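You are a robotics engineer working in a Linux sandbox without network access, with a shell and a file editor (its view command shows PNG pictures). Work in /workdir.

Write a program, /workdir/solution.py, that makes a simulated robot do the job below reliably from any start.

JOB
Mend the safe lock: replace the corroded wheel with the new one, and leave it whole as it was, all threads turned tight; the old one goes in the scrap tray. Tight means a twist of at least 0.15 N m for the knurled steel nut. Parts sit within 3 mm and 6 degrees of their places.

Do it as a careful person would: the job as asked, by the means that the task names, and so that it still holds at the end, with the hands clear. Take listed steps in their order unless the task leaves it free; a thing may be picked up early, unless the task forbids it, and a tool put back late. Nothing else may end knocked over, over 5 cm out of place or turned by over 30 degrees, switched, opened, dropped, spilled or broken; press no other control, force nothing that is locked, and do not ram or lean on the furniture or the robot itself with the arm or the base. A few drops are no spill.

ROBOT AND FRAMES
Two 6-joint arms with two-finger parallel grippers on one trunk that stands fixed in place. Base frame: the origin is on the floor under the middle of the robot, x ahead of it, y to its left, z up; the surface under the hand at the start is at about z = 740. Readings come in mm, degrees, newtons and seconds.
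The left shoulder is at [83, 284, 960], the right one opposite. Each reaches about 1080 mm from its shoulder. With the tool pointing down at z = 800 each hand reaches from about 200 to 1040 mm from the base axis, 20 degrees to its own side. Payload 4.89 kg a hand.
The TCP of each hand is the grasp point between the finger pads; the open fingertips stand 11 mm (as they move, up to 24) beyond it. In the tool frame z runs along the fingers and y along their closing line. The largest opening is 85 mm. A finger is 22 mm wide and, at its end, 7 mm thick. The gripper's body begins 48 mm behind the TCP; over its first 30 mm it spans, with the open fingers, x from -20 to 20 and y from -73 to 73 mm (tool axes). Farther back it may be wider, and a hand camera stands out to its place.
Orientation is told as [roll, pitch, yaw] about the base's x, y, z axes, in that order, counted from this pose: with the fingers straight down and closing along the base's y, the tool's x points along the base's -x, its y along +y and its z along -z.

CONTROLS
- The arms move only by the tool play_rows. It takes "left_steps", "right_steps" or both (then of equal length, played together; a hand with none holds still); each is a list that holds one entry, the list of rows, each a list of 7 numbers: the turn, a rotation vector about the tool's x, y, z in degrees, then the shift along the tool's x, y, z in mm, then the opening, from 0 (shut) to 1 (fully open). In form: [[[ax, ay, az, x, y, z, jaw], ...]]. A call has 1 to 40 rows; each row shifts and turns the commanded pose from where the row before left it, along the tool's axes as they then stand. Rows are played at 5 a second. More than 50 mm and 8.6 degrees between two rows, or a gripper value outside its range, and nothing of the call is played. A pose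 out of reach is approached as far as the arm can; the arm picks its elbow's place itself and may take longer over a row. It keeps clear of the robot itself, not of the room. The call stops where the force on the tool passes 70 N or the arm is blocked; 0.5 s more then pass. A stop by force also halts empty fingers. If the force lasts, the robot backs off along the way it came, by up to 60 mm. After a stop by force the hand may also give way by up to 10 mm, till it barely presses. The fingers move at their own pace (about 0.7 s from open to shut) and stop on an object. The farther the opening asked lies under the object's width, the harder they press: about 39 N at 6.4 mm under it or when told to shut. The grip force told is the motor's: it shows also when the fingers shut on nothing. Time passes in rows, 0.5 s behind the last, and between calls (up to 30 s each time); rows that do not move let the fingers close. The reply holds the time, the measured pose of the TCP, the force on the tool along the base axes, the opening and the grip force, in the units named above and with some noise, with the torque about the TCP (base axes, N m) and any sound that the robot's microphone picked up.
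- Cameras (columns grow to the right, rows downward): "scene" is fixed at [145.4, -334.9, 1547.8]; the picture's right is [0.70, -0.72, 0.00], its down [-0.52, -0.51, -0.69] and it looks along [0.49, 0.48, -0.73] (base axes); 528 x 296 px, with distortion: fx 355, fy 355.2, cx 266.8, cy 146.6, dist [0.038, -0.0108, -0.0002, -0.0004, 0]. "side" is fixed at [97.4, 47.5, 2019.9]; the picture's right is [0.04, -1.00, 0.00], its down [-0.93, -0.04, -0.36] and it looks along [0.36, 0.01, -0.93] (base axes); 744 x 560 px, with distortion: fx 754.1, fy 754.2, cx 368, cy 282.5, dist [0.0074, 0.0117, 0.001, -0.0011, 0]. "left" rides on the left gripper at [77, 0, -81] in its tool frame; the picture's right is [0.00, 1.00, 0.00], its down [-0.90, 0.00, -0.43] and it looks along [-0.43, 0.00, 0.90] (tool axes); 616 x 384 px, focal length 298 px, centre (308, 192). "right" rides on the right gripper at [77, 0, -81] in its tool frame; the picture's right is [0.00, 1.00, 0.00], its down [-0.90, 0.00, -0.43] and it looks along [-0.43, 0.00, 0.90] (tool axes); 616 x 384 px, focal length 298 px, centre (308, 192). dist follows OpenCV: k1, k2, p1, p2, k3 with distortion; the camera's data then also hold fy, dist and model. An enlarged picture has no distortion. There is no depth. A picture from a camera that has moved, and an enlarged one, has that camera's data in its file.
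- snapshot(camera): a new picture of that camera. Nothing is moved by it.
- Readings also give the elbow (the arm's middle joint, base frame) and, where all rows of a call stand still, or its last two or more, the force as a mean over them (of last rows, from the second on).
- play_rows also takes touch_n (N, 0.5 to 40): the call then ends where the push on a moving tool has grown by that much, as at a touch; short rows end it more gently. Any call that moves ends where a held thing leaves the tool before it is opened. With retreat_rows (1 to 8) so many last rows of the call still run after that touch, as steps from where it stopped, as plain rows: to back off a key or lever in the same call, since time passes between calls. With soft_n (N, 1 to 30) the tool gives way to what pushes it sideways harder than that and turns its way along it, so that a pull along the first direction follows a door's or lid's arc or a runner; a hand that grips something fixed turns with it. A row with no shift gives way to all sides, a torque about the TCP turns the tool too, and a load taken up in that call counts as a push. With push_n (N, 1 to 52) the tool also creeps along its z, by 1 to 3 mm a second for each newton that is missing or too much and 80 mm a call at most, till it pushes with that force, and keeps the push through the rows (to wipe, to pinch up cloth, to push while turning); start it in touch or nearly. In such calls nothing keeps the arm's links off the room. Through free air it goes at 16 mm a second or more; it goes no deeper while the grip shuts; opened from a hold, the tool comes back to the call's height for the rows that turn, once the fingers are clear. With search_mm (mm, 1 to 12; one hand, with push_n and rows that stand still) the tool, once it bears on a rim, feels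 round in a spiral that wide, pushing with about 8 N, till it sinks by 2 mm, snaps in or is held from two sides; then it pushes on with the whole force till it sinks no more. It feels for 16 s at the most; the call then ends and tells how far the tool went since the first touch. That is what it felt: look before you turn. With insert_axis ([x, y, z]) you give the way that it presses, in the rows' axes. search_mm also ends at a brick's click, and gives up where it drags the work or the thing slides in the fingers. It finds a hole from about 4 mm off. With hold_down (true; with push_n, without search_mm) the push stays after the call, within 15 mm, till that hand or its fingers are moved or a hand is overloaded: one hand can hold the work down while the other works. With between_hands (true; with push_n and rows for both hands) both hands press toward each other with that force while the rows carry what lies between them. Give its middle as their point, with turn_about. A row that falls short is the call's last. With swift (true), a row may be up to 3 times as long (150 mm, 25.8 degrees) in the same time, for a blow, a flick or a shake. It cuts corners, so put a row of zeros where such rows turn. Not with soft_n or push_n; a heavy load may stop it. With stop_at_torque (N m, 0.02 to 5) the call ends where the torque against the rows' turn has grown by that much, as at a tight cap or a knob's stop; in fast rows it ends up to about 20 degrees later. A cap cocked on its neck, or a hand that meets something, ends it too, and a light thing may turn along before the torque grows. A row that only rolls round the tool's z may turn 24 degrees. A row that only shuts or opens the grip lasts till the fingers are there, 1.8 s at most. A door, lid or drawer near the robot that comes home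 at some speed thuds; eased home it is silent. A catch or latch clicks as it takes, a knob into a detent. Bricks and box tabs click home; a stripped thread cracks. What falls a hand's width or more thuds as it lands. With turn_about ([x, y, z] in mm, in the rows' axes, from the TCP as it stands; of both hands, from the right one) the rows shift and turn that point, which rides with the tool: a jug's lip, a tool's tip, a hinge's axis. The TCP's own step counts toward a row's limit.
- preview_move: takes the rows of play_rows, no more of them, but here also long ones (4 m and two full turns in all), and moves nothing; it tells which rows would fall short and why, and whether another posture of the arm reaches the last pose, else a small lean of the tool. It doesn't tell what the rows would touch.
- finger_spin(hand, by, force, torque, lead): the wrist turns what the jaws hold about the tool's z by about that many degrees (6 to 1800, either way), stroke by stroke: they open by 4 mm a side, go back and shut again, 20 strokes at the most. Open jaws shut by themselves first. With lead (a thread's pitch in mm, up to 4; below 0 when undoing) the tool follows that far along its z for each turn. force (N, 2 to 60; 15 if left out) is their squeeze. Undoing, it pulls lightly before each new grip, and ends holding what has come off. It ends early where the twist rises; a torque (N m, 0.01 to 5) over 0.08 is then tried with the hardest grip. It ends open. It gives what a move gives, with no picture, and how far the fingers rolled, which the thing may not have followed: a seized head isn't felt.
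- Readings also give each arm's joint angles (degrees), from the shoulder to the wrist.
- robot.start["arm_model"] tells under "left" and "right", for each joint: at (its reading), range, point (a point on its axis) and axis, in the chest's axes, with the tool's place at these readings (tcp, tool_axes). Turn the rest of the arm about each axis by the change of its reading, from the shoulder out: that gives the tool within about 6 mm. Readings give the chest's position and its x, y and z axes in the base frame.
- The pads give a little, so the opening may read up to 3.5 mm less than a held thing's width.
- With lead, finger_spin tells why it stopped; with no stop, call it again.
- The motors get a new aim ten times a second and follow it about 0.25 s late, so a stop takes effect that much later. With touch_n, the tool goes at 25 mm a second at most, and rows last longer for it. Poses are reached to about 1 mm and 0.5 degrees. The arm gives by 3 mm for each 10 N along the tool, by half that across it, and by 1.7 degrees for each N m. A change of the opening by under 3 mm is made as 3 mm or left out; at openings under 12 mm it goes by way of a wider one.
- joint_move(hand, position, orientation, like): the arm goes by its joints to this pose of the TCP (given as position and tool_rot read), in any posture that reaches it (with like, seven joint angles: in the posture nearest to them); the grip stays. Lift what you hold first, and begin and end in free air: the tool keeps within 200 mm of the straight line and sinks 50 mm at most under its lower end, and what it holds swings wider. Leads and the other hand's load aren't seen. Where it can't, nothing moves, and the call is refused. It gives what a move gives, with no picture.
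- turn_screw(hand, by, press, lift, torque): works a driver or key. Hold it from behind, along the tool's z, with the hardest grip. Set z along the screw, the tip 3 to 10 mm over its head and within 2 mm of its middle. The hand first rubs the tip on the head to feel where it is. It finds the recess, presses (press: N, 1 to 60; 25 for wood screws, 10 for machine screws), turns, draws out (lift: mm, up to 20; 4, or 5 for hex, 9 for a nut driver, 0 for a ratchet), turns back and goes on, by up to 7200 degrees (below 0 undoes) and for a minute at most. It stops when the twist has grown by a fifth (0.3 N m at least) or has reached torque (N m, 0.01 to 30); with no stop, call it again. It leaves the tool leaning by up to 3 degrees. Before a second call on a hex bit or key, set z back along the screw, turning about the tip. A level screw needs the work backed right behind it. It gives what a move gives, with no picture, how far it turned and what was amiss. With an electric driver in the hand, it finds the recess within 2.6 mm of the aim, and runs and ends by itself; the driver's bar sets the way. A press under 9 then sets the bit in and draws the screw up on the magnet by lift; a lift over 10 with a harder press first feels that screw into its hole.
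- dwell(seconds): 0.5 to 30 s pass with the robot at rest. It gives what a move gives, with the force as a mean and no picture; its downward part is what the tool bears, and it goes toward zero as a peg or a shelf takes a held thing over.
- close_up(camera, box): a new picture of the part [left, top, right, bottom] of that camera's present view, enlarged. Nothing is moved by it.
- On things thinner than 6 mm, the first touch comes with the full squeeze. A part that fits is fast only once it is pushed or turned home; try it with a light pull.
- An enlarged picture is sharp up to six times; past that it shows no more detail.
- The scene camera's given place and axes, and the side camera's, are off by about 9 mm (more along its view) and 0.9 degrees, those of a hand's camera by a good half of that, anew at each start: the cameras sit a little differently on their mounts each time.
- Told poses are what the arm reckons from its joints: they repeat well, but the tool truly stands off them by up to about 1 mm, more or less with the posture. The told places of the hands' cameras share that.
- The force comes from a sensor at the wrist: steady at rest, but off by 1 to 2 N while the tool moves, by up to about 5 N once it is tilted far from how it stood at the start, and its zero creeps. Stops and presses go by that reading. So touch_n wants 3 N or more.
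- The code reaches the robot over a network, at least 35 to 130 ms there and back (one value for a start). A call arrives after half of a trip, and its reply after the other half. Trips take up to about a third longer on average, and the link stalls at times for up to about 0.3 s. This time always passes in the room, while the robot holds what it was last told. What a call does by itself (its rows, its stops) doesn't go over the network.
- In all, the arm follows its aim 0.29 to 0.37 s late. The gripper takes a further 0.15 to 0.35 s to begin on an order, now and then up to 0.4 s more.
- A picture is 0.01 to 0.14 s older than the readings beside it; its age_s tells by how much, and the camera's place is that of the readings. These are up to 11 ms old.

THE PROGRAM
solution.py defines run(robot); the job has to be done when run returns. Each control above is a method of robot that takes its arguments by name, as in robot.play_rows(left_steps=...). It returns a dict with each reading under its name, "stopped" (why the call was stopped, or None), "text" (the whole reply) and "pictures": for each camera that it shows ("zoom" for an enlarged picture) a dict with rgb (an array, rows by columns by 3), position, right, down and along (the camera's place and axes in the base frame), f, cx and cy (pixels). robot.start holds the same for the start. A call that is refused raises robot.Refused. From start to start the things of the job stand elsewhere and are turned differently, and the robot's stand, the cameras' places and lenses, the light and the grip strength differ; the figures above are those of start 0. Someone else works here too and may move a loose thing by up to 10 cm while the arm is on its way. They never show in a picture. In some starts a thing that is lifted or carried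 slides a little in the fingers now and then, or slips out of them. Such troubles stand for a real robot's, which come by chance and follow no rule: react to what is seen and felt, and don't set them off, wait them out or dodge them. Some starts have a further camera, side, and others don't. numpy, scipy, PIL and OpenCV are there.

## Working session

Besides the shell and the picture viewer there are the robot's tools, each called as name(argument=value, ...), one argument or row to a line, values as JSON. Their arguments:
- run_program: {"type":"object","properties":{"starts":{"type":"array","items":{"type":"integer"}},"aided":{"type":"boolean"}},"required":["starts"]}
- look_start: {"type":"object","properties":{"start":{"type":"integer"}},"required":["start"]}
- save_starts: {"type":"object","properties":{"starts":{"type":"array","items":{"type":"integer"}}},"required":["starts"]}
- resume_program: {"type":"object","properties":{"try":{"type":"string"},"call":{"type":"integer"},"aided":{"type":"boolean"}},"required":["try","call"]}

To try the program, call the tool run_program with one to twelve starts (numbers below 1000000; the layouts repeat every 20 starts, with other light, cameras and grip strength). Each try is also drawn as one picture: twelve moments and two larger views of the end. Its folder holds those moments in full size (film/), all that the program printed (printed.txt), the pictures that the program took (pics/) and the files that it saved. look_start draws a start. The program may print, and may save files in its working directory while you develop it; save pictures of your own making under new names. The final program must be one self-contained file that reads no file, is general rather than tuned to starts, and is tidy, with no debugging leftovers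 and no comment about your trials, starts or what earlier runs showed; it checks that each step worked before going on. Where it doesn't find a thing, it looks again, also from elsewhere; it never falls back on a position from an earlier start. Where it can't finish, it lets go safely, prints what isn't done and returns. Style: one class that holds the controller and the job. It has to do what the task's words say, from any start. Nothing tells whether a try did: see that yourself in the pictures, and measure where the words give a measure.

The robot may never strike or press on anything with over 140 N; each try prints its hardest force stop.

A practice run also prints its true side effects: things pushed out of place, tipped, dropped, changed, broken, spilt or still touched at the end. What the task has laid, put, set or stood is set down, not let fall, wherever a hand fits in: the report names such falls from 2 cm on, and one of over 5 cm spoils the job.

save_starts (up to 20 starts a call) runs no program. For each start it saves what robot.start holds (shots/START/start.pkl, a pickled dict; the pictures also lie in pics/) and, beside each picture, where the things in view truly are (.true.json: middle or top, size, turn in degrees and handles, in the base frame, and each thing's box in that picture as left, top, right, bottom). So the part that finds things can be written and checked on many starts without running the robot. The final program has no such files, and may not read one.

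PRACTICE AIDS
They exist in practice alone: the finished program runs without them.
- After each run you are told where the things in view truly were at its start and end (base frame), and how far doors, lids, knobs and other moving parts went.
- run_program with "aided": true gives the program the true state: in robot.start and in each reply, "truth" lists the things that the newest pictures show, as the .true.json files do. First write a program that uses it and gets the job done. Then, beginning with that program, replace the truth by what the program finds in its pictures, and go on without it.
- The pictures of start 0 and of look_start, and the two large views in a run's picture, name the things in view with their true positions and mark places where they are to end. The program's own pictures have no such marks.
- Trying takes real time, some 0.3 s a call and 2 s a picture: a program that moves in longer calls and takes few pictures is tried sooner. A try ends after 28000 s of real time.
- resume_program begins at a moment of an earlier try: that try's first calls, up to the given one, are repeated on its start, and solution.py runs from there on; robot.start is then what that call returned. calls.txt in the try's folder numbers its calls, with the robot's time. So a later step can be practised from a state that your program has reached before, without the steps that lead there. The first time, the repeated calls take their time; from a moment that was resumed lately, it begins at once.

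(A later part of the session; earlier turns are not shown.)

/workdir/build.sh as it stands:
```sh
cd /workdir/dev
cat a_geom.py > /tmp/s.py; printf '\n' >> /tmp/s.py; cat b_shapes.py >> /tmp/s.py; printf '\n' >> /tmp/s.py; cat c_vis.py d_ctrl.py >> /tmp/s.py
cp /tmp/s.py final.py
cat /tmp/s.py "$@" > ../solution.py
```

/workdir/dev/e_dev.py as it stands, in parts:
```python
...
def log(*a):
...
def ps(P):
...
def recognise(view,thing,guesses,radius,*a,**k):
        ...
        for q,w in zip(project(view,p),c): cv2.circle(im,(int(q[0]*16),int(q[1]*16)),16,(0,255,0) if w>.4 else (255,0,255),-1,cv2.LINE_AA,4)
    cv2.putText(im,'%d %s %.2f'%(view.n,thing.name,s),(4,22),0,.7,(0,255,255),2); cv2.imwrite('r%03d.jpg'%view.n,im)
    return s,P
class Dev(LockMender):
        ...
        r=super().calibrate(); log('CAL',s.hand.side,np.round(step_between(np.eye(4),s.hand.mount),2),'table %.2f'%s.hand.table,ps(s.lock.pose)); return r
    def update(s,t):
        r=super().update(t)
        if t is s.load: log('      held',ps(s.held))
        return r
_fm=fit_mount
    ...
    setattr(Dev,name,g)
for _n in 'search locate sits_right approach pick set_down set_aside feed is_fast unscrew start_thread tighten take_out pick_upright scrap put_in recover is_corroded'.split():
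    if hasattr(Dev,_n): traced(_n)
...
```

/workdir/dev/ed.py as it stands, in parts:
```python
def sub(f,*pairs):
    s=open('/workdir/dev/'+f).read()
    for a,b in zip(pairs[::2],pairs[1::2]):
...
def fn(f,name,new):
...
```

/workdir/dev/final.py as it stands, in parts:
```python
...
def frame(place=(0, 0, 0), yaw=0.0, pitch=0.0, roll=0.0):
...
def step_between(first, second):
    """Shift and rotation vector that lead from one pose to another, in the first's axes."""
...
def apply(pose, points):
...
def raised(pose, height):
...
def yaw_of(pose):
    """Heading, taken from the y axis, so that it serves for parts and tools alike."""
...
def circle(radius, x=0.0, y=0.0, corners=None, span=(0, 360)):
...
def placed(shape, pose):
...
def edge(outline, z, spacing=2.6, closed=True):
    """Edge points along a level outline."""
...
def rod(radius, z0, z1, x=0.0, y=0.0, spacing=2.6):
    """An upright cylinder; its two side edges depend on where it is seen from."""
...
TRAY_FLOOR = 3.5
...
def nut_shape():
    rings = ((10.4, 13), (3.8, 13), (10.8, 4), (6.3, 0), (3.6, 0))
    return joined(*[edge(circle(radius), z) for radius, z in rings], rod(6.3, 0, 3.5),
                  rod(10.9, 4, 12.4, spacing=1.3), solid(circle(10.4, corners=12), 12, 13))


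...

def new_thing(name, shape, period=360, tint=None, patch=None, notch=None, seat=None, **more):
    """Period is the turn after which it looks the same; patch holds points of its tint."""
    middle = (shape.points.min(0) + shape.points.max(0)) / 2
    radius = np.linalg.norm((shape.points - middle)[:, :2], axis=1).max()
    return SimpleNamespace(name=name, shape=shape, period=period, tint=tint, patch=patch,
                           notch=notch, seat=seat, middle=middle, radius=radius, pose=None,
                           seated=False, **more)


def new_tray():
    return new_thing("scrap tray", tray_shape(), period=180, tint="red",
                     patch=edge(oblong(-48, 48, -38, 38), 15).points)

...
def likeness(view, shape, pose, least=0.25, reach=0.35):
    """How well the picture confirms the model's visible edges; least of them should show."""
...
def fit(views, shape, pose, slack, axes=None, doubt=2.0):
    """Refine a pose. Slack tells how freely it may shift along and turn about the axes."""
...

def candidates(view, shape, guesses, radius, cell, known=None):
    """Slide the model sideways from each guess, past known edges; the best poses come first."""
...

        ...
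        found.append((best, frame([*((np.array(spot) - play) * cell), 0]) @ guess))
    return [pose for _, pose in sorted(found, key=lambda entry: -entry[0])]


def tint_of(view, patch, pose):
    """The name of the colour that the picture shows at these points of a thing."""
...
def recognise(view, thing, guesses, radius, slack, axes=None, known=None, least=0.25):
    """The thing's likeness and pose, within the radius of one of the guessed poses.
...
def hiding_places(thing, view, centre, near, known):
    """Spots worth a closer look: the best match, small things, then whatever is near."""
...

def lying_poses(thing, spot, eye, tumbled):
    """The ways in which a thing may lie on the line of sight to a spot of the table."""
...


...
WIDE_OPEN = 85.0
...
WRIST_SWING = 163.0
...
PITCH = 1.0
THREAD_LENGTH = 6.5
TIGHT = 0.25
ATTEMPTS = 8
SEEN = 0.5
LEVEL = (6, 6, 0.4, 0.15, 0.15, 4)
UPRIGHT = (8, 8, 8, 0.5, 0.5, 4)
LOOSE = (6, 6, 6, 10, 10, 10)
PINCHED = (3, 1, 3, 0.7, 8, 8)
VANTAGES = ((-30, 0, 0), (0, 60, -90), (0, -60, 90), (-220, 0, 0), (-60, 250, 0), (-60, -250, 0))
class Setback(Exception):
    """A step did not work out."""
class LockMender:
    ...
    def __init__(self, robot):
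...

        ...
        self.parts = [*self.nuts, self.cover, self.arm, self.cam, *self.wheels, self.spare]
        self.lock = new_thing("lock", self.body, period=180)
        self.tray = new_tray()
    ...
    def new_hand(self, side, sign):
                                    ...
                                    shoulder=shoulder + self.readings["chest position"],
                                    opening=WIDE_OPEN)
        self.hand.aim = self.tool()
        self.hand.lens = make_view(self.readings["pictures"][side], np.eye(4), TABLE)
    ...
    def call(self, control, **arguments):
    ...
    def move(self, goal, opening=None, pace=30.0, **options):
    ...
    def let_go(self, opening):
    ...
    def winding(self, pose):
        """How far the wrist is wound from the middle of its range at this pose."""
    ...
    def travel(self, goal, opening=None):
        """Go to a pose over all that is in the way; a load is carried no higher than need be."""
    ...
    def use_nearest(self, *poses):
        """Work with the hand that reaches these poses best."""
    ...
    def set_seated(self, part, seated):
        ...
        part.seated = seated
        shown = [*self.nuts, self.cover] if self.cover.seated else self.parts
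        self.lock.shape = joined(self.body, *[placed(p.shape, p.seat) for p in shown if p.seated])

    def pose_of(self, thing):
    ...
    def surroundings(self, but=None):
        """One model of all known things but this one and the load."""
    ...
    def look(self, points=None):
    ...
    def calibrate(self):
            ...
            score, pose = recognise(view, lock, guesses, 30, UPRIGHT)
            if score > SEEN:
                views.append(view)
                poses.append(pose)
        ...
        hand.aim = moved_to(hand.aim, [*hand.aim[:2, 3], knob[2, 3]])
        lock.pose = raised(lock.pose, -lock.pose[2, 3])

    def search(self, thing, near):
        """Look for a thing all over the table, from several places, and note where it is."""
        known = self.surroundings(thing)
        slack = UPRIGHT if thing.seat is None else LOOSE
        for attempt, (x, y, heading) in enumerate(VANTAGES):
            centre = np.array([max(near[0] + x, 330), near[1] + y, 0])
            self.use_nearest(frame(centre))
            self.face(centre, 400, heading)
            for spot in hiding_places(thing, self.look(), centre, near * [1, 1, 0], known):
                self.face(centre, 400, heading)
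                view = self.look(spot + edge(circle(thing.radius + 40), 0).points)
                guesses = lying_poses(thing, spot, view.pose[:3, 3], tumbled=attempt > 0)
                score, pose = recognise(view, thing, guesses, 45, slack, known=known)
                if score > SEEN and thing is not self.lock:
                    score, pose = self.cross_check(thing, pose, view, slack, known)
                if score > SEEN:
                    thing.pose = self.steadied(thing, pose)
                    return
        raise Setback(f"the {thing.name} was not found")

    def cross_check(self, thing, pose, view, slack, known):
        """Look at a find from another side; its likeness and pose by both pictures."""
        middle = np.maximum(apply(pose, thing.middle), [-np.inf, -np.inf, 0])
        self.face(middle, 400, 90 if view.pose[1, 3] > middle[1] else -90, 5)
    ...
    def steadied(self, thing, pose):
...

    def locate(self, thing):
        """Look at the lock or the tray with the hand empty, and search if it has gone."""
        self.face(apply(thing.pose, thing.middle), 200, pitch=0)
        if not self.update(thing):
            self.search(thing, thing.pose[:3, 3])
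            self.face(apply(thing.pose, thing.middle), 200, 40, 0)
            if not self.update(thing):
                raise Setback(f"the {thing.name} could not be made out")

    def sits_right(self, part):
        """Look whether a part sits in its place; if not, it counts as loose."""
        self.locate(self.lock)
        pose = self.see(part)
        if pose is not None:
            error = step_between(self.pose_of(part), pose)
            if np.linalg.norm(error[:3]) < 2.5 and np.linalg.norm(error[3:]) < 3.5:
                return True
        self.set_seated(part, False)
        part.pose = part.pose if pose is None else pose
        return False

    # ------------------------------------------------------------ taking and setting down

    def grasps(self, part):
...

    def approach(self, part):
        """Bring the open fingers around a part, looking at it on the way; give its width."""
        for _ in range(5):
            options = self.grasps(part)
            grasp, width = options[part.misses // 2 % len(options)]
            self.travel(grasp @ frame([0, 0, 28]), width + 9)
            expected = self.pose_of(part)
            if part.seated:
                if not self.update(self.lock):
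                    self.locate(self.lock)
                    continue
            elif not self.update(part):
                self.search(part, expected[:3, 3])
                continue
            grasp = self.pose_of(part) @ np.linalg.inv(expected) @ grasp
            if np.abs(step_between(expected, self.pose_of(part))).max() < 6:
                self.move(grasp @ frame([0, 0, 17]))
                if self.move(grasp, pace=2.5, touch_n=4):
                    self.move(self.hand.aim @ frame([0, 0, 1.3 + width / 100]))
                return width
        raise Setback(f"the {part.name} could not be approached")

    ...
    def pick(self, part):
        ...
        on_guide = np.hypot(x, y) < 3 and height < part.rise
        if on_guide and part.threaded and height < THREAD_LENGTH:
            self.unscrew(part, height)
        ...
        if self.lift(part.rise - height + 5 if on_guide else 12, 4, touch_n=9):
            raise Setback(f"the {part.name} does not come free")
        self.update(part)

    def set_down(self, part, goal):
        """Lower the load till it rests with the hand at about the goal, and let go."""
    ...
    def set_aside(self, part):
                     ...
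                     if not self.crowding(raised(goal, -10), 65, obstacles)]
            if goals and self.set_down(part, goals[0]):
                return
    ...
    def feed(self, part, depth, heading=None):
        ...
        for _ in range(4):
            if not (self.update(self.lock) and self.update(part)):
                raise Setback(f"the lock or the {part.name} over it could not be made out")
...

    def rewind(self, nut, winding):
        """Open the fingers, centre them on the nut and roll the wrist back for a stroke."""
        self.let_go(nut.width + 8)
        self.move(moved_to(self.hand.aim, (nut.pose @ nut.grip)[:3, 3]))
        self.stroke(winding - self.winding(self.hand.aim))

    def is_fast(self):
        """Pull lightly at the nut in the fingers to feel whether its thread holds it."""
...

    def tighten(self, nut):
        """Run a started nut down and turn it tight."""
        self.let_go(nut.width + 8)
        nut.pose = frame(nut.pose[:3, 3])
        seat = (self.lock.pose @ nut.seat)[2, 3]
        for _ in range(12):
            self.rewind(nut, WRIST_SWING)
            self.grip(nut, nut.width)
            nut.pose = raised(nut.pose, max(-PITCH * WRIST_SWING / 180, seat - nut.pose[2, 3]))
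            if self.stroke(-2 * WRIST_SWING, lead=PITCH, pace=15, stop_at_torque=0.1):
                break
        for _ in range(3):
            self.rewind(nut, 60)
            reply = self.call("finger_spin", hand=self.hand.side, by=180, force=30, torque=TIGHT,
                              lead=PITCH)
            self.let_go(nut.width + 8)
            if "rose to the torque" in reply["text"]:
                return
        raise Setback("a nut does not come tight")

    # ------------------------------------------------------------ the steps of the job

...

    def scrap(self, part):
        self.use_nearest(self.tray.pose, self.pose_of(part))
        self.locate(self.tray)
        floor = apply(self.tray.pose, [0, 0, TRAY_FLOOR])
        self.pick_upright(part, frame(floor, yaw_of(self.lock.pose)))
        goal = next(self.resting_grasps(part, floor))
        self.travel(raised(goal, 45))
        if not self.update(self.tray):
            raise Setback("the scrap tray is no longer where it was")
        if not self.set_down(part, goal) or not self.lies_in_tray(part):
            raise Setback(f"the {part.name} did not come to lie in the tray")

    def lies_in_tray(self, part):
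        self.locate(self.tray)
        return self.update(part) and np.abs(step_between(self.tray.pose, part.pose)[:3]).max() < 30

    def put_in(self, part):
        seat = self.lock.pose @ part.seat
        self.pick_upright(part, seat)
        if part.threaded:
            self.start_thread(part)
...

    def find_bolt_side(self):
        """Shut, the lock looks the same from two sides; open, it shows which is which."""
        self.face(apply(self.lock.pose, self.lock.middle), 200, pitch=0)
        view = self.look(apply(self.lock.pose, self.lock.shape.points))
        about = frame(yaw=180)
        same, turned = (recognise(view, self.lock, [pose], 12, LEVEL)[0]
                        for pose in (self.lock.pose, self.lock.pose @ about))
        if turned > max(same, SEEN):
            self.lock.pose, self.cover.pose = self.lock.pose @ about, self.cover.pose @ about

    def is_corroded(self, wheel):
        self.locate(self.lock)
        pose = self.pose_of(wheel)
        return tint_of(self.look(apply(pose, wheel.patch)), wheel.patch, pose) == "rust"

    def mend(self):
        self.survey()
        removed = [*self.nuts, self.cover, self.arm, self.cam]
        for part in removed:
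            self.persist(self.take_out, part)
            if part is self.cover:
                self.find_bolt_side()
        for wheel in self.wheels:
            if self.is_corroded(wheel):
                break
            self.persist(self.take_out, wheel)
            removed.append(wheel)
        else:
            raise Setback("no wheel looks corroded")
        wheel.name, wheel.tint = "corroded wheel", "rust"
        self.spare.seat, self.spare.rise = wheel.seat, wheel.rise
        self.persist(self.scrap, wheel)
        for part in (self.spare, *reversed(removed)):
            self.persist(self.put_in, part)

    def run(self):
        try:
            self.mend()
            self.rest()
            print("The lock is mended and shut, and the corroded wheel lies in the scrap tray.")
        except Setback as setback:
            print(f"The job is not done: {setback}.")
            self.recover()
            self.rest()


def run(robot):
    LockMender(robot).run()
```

View /workdir/pics/m.png

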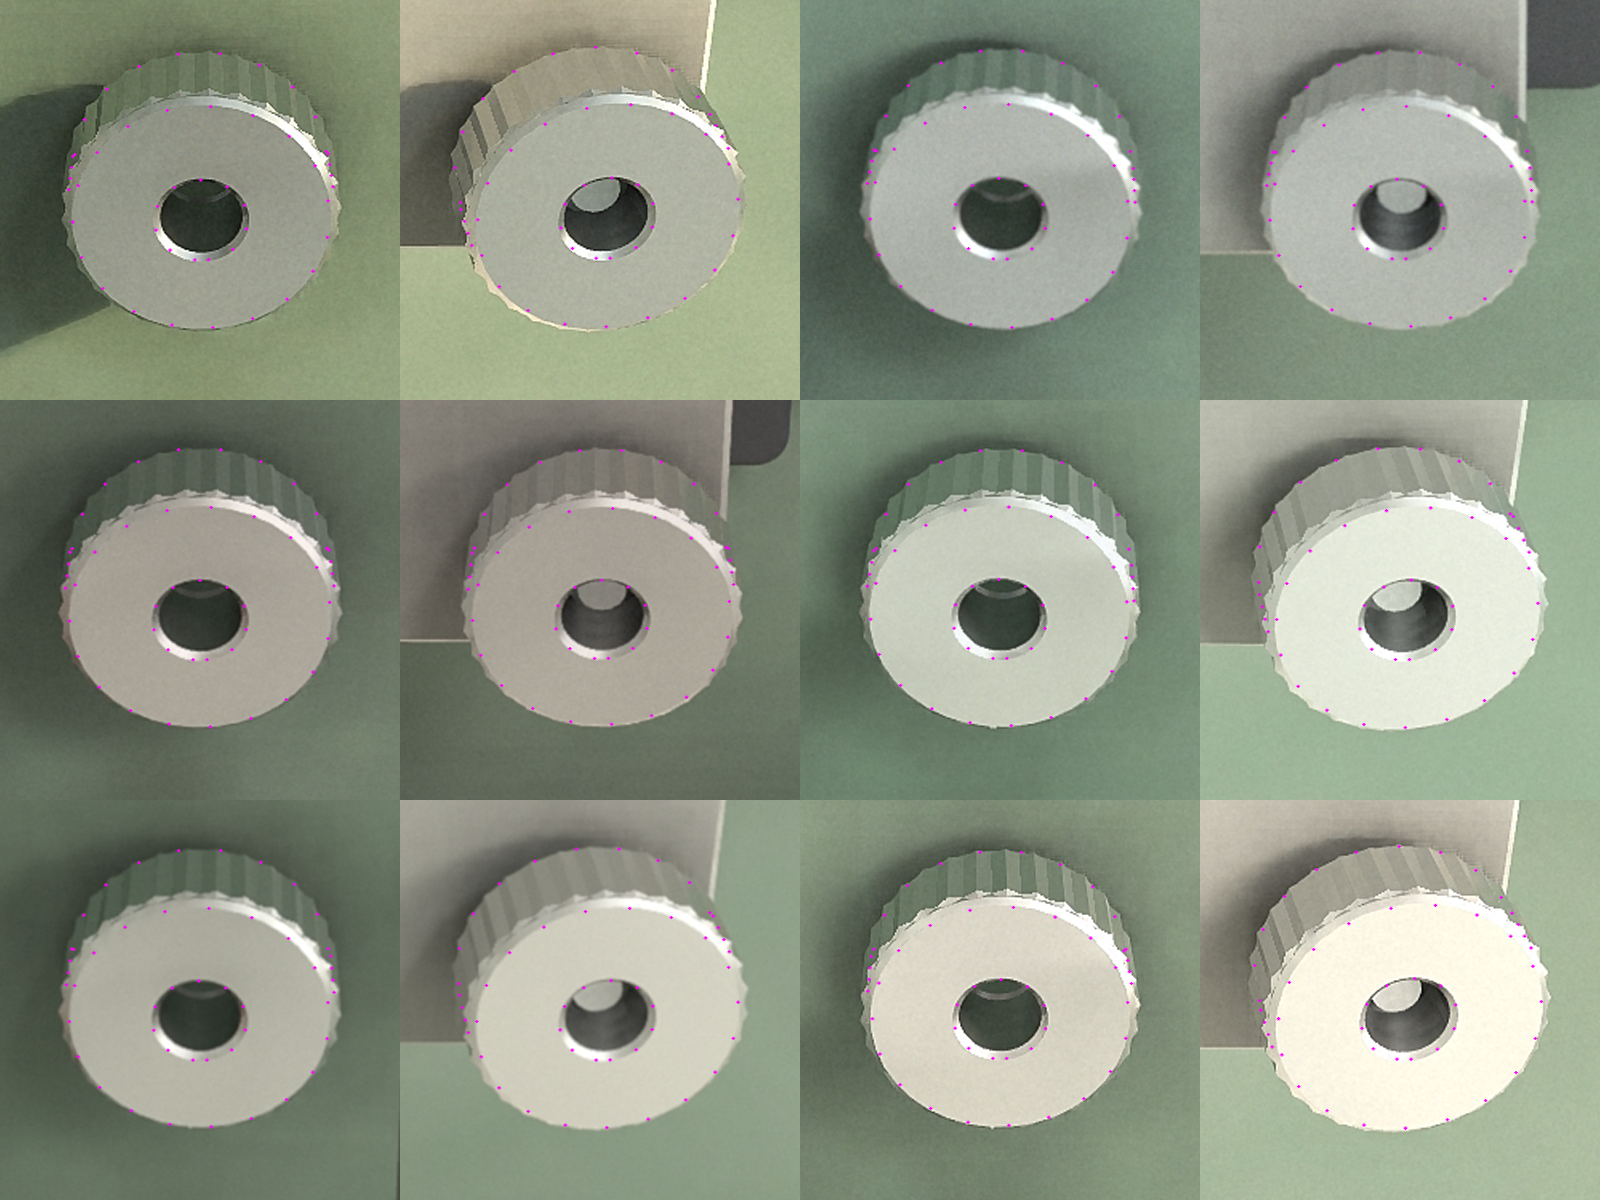

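```bash
cd /workdir/dev && cp d_ctrl.py /tmp/d_ctrl_v2.py && cat > /tmp/e.py <<'EOF'
import sys; sys.path.insert(0,'/workdir/dev')
from ed import *
sub('b_shapes.py','rings = ((10.4, 13), (3.8, 13), (10.8, 4), (6.3, 0), (3.6, 0))','rings = ((10.52, 13), (3.8, 13), (10.88, 4), (6.3, 0), (3.6, 0))',
 'rod(10.9, 4, 12.4, spacing=1.3)','rod(11, 4, 12.4, spacing=1.3)')
fn('b_shapes.py','new_thing','''
def new_thing(name, shape, period=360, tint=None, patch=None, notch=None, seat=None, **more):
    """A thing to be found; it counts as seen where its likeness is over sure.

    Period is the turn after which it looks the same; patch holds points that show its tint.
    """
    middle = (shape.points.min(0) + shape.points.max(0)) / 2
    radius = np.linalg.norm((shape.points - middle)[:, :2], axis=1).max()
    return SimpleNamespace(name=name, shape=shape, period=period, tint=tint, patch=patch,
                           notch=notch, seat=seat, middle=middle, radius=radius, pose=None,
                           seated=False, sure=0.4 if seat is None else 0.5, **more)
''')
fn('c_vis.py','lying_poses','''
def ways_to_lie(thing, tumbled):
    """Groups of turns in which a thing may lie: upright, overturned, on its side, or leaning."""
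    upright = [frame(yaw=spin) for spin in spins_of(thing, 6)]
    if thing.seat is None:
        return [upright]
    groups = [upright, [turn @ frame(pitch=180) for turn in upright]]
    if not thing.notch:
        groups.append([frame(yaw=yaw, pitch=pitch) for yaw in range(0, 360, 10)
                       for pitch in ((-90, 90) if thing.period else (90,))])
    if tumbled or thing.notch:
        groups += [[frame(yaw=yaw, pitch=tilt) @ frame(yaw=spin - yaw) for tilt in tilts
                    for spin in spins_of(thing, 15) for yaw in range(0, 360, 45)]
                   for tilts in ((20, 45), (135, 160))]
    return groups


def along_sight(thing, turns, spot, eye):
    """Poses of a thing, turned in these ways, on the line of sight to a spot of the table."""
    poses = []
    for turn in turns:
        turn = turn @ frame(-thing.middle)
        lowest = apply(turn, thing.shape.points)[:, 2].min()
        poses += [frame(spot + (eye - spot) * (height - lowest) / eye[2]) @ turn
                  for height in ((-8, 0, 8) if thing.seat is None else (0, 17, 40, 62))]
    return poses
''')
fn('d_ctrl.py','search','''
    def search(self, thing, near):
        """Look for a thing all over the table, from several places, and note where it is."""
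        known = self.surroundings(thing)
        slack = UPRIGHT if thing.seat is None else LOOSE
        for attempt, (x, y, heading) in enumerate(VANTAGES):
            centre = np.array([max(near[0] + x, 330), near[1] + y, 0])
            self.use_nearest(frame(centre))
            self.face(centre, 400, heading)
            for spot in hiding_places(thing, self.look(), centre, near * [1, 1, 0], known):
                self.face(centre, 400, heading)
                view = self.look(spot + edge(circle(thing.radius + 40), 0).points)
                finds = [recognise(view, thing, along_sight(thing, turns, spot, view.pose[:3, 3]),
                                   45, slack, known=known)
                         for turns in ways_to_lie(thing, tumbled=attempt > 0)]
                poses = [pose for score, pose in finds if score > thing.sure]
                if poses and thing is not self.lock:
                    poses = self.cross_checked(thing, poses, view, slack, known)
                if poses:
                    thing.pose = self.steadied(thing, poses[0])
                    return
        raise Setback(f"the {thing.name} was not found")
''')
fn('d_ctrl.py','cross_check','''
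    def cross_checked(self, thing, poses, view, slack, known):
        """Those of the poses that a look from another side bears out; the best first."""
        middle = np.maximum(apply(poses[0], thing.middle), [-np.inf, -np.inf, 0])
        self.face(middle, 400, 90 if view.pose[1, 3] > middle[1] else -90, 5)
        views = [view, self.look(np.vstack([apply(pose, thing.shape.points) for pose in poses]))]
        views[1].screens += known.solids
        finds = []
        for pose in poses:
            pose = fit(views, thing.shape, pose, slack)
            scores = [likeness(each, thing.shape, pose) for each in views]
            if min(scores) > thing.sure and apply(pose, thing.shape.points)[:, 2].min() > -2.5:
                finds.append((np.mean(scores) + 0.02 * pose[2, 2], pose))
        return best_first(finds)
''')
sub('c_vis.py','    return [pose for _, pose in sorted(found, key=lambda entry: -entry[0])]\n','    return best_first(found)\n',
 'def candidates(','''def best_first(scored):
    return [pose for _, pose in sorted(scored, key=lambda entry: -entry[0])]


def candidates(''')
fn('d_ctrl.py','see','''
    def look_at(self, thing):
        """An enlarged picture of where a thing is expected, with all that may hide it there."""
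        view = self.look(apply(self.pose_of(thing), thing.shape.points))
        if thing is not self.load:
            view.screens += self.surroundings(thing).solids
            if self.load:
                view.screens += placed(self.load.shape, self.pose_of(self.load)).solids
        return view

    def follow_load(self):
        """Look how the load sits in the fingers; tell whether it was seen."""
        part, tool = self.load, self.tool()
        guesses = [tool @ frame([0, 0, sag - 20], pitch=pitch) @ frame([0, 0, 20]) @ self.held
                   for sag in (0, -4) for pitch in (0, -8, 8, -18, 18)]
        score, pose = recognise(self.look_at(part), part, guesses, 12, PINCHED, tool)
        if score > part.sure:
            self.held = np.linalg.inv(tool) @ self.steadied(part, pose)
        return score > part.sure
''')
fn('d_ctrl.py','update','''
    def follow(self, thing):
        """Look from where the hand is whether a thing is still there, and note how it lies."""
        score, pose = recognise(self.look_at(thing), thing, [thing.pose], 12, LEVEL,
                                least=0.05 if self.load else 0.25)
        if score > thing.sure:
            thing.pose = self.steadied(thing, pose)
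        return score > thing.sure

    def inspect(self, thing, heading=0):
        """A thing's pose by two close looks, or None if it is not about where it is expected."""
        expected = self.pose_of(thing)
        slack = LEVEL if thing.seat is None else LOOSE
        guesses = [raised(expected, height) @ frame(yaw=yaw) for yaw in (0, -8, 8)
                   for height in ((0,) if thing.seat is None else (0, -4, 4))]
        views = []
        for aside in (-50, 50):
            self.face(apply(expected, thing.middle), 200, heading, 0, aside)
            views.append(self.look_at(thing))
        pose = best_first([recognise(view, thing, guesses, 12, slack) for view in views])[0]
        pose = fit(views, thing.shape, pose, slack, doubt=1.2)
        scores = [likeness(view, thing.shape, pose) for view in views]
        seen = np.mean(scores) > thing.sure and min(scores) > thing.sure - 0.1
        return self.steadied(thing, pose) if seen else None
''')
fn('d_ctrl.py','locate','''
    def locate(self, thing):
        """Measure with the empty hand where a thing is, and search if it has gone."""
        pose = self.inspect(thing)
        if pose is None:
            self.search(thing, apply(thing.pose, thing.middle))
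            pose = self.inspect(thing)
        thing.pose = thing.pose if pose is None else pose
''')
fn('d_ctrl.py','sits_right','''
    def sits_right(self, part):
        """Look whether a part sits in its place; if not, it counts as loose."""
        self.locate(self.lock)
        for heading in (0, 45):
            pose = self.inspect(part, heading)
            if pose is not None:
                error = step_between(self.pose_of(part), pose)
                if np.linalg.norm(error[:3]) < 2.2 and np.linalg.norm(error[3:]) < 4.5:
                    return True
        self.set_seated(part, False)
        part.pose = part.pose if pose is None else pose
        return False
''')
fn('d_ctrl.py','approach','''
    def approach(self, part):
        """Bring the open fingers around a part, looking at it on the way; give its width."""
        watched = self.lock if part.seated else part
        for attempt in range(5):
            if attempt or not part.seated:
                self.locate(watched)
            options = self.grasps(part)
            grasp, width = options[part.misses // 2 % len(options)]
            self.travel(grasp @ frame([0, 0, 28]), width + 9)
            expected = self.pose_of(part)
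            if not self.follow(watched):
                part.misses += attempt > 0
            elif np.abs(step_between(expected, self.pose_of(part))).max() < 6:
                grasp = self.pose_of(part) @ np.linalg.inv(expected) @ grasp
                self.move(grasp @ frame([0, 0, 17]))
                if self.move(grasp, pace=2.5, touch_n=4):
                    self.move(self.hand.aim @ frame([0, 0, 1.3 + width / 100]))
                return width
        raise Setback(f"the {part.name} could not be approached")
''')
fn('d_ctrl.py','rewind','''
    def rewind(self, nut, winding):
        """Open the fingers, centre them on the nut and roll the wrist back for a stroke."""
        self.let_go(nut.width + 8)
        self.move(frame(nut.pose[:3, 3], yaw_of(self.hand.aim)) @ nut.grip)
        self.stroke(winding - self.winding(self.hand.aim))
''')
fn('d_ctrl.py','tighten','''
    def tighten(self, nut):
        """Run a started nut down and turn it tight, with what margin the grip can give."""
        seat = (self.lock.pose @ nut.seat)[2, 3]
        for _ in range(12):
            self.rewind(nut, WRIST_SWING)
            self.grip(nut, nut.width)
            nut.pose = raised(nut.pose, max(-PITCH * WRIST_SWING / 180, seat - nut.pose[2, 3]))
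            stiff = self.stroke(-2 * WRIST_SWING, lead=PITCH, pace=15, stop_at_torque=0.1)
            if stiff and any(self.wring(nut, TIGHT + margin) for margin in (0.1, 0.05, 0.02, 0)):
                return
        raise Setback("a nut does not come tight")

    def wring(self, nut, torque):
        """Turn a nut on; tell whether the twist rose to this torque."""
        self.rewind(nut, 60)
        reply = self.call("finger_spin", hand=self.hand.side, by=120, force=30, torque=torque,
                          lead=PITCH)
        self.let_go(nut.width + 8)
        return "rose to the torque" in reply["text"]
''')
fn('d_ctrl.py','scrap','''
    def scrap(self, part):
        """Lay a part in the scrap tray, unless it lies there."""
        self.use_nearest(self.tray.pose, self.pose_of(part))
        if self.lies_in_tray(part):
            return
        floor = apply(self.tray.pose, [0, 0, TRAY_FLOOR])
        self.pick_upright(part, frame(floor, yaw_of(self.lock.pose)))
        for goal in self.resting_grasps(part, floor):
            self.travel(raised(goal, 45))
            if not self.follow(self.tray):
                raise Setback("the scrap tray is no longer where it was")
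            if self.set_down(goal):
                break
        if self.load or not self.lies_in_tray(part):
            raise Setback(f"the {part.name} did not come to lie in the tray")
''')
fn('d_ctrl.py','lies_in_tray','''
    def lies_in_tray(self, part):
        self.locate(self.tray)
        if not part.seated:
            self.locate(part)
        middle = apply(np.linalg.inv(self.tray.pose) @ self.pose_of(part), part.middle)
        return (np.abs(middle) < [34, 24, 14]).all()
''')
fn('d_ctrl.py','persist','''
    def persist(self, step, *arguments):
        """Do a step; after a setback put the load down, look again and start it anew."""
        for attempt in range(ATTEMPTS):
            try:
                if attempt:
                    self.recover()
                    if self.hand.calibrated:
                        self.locate(self.lock)
                return step(*arguments)
            except Setback as setback:
                if attempt == ATTEMPTS - 1:
                    raise
                print(f"Starting the step anew: {setback}.")
''')
fn('d_ctrl.py','find_bolt_side','''
    def find_bolt_side(self):
        """Shut, the lock looks the same from two sides; open, it shows which is which."""
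        self.face(apply(self.lock.pose, self.lock.middle), 200, pitch=0)
        view, about = self.look_at(self.lock), frame(yaw=180)
        same, turned = (recognise(view, self.lock, [pose], 12, LEVEL)[0]
                        for pose in (self.lock.pose, self.lock.pose @ about))
        if turned > max(same, self.lock.sure):
            self.lock.pose, self.cover.pose = self.lock.pose @ about, self.cover.pose @ about
''')
fn('d_ctrl.py','is_corroded','''
    def is_corroded(self, wheel):
        self.locate(self.lock)
        return tint_of(self.look_at(wheel), wheel.patch, self.pose_of(wheel)) == "rust"
''')
fn('d_ctrl.py','mend','''
    def mend(self):
        self.persist(self.survey)
        removed = [*self.nuts, self.cover, self.arm, self.cam]
        for part in removed:
            self.persist(self.take_out, part)
            if part is self.cover:
                self.persist(self.find_bolt_side)
        for wheel in self.wheels:
            if self.persist(self.is_corroded, wheel):
                break
            self.persist(self.take_out, wheel)
            removed.append(wheel)
        else:
            raise Setback("no wheel looks corroded")
        wheel.name, wheel.tint = "corroded wheel", "rust"
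        self.spare.seat, self.spare.rise = wheel.seat, wheel.rise
        self.persist(self.scrap, wheel)
        for part in (self.spare, *reversed(removed)):
            self.persist(self.put_in, part)
        self.persist(self.scrap, wheel)
        self.persist(self.rest)
''')
fn('d_ctrl.py','run','''
    def run(self):
        try:
            self.mend()
            print("The lock is mended and shut, and the corroded wheel lies in the scrap tray.")
        except Setback as setback:
            loose = ", ".join(part.name for part in self.parts if not part.seated)
            print(f"The job is not done: {setback}. Not in the lock: {loose}.")
            for step in (self.recover, self.rest):
                try:
                    step()
                except Setback as further:
                    print(f"The hand stays where it is: {further}.")
                    return
''')
sub('d_ctrl.py','SEEN = 0.5\n','','TIGHT = 0.25','TIGHT = 0.15','LEVEL = (6, 6, 0.4, 0.15, 0.15, 4)','LEVEL = (6, 6, 0.15, 0.1, 0.1, 4)',
 '            if score > SEEN:\n                views','            if score > lock.sure:\n                views',
 '''        lock.pose = raised(lock.pose, -lock.pose[2, 3])
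''','''        hand.calibrated = True
        lock.pose = raised(lock.pose, -lock.pose[2, 3])
''',
 'opening=WIDE_OPEN)\n        self.hand.aim','opening=WIDE_OPEN, calibrated=False)\n        self.hand.aim',
 'if on_guide and part.threaded and height < THREAD_LENGTH:','if on_guide and part.threaded:',
 '''does not come free")
        self.update(part)''','''does not come free")
        self.follow_load()''',
 'def set_down(self, part, goal)','def set_down(self, goal)','self.set_down(part, goals[0])','self.set_down(goals[0])',
 'self.update(self.lock) and self.update(part)','self.follow(self.lock) and self.follow_load()',
 '''        shown = [*self.nuts, self.cover] if self.cover.seated else self.parts
''','''        shown = [*self.nuts, self.cover] if self.cover.seated else self.parts
        self.lock.period = 180 if self.cover.seated else 360
''','new_thing("lock", self.body, period=180)','new_thing("lock", self.body)')
sub('e_dev.py','''    def update(s,t):
        r=super().update(t)
        if t is s.load: log('      held',ps(s.held))
        return r''','''    def follow_load(s):
        r=super().follow_load(); log('      held',ps(s.held)); return r
    def truth(s,t,P):
        T=[x for x in s.readings.get('truth') or [] if t.name.split()[-1] in x['name'].split()[-1:] and 'centre' in x]
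        if not T or P is None: return ''
        c=apply(P,t.middle)+[0,0,740]; x=min(T,key=lambda x:np.linalg.norm(x['centre']-c))
        return 'err %s true tilt %s yaw %s'%(np.round(c-x['centre'],1),x['tilt'],x['yaw']+90)
    def inspect(s,t,*a):
        r=super().inspect(t,*a); log('     inspect',t.name,ps(r),s.truth(t,r if r is not None else s.pose_of(t))); return r
    def cross_checked(s,t,*a):
        r=super().cross_checked(t,*a); log('     cross',t.name,*map(ps,r),s.truth(t,r[0] if r else a[0][0])); return r''',
 "cv2.imwrite('r%03d.jpg'%view.n,im)","view.best=max(s,getattr(view,'best',0))\n    if s>=view.best: cv2.imwrite('r%03d.jpg'%view.n,im)",
 "start_thread tighten take_out","start_thread tighten wring take_out")
EOF
python /tmp/e.py && cd .. && sh build.sh e_dev.py && python -c "import solution" && grep -n "SEEN\|self.update\|self.see(" solution.py; python -m pyflakes dev/final.py 2>&1 | head
cat > mv.py <<'EOF'
import sys,glob,pickle,numpy as np
for d in sorted(glob.glob(f'runs/{sys.argv[1]}*')):
    last={}
    for f in sorted(glob.glob(d+'/v*.pkl')):
        for t in pickle.load(open(f,'rb'))['truth'] or []:
            if 'centre' in t and any(w in t['name'] for w in ('tray','board','plate','leaflet')):
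                c=np.array(t['centre'])
                if t['name'] in last and np.abs(c-last[t['name']]).max()>5: print(f,t['name'],last[t['name']],c)
                last[t['name']]=c
EOF
python mv.py 011
```

```text
python3.13: No module named pyflakes
```

```bash
cd /workdir/dev && cat > /tmp/e.py <<'EOF'
import sys; sys.path.insert(0,'/workdir/dev')
from ed import *
sub('d_ctrl.py','''        expected = self.pose_of(thing)
        slack = LEVEL if thing.seat is None else LOOSE
        guesses = [raised(expected, height) @ frame(yaw=yaw) for yaw in (0, -8, 8)
                   for height in ((0,) if thing.seat is None else (0, -4, 4))]
''','''        expected, slack, heights = self.pose_of(thing), LOOSE, (0, -4, 4)
        if thing.seat is None:
            expected, slack, heights = frame([*expected[:2, 3], 0], yaw_of(expected)), LEVEL, [0]
        guesses = [raised(expected, height) @ frame(yaw=yaw)
                   for height in heights for yaw in (0, -8, 8)]
''')
EOF
python /tmp/e.py && cd .. && sh build.sh e_dev.py && python -c "import solution"
```

```text
(no output)
```

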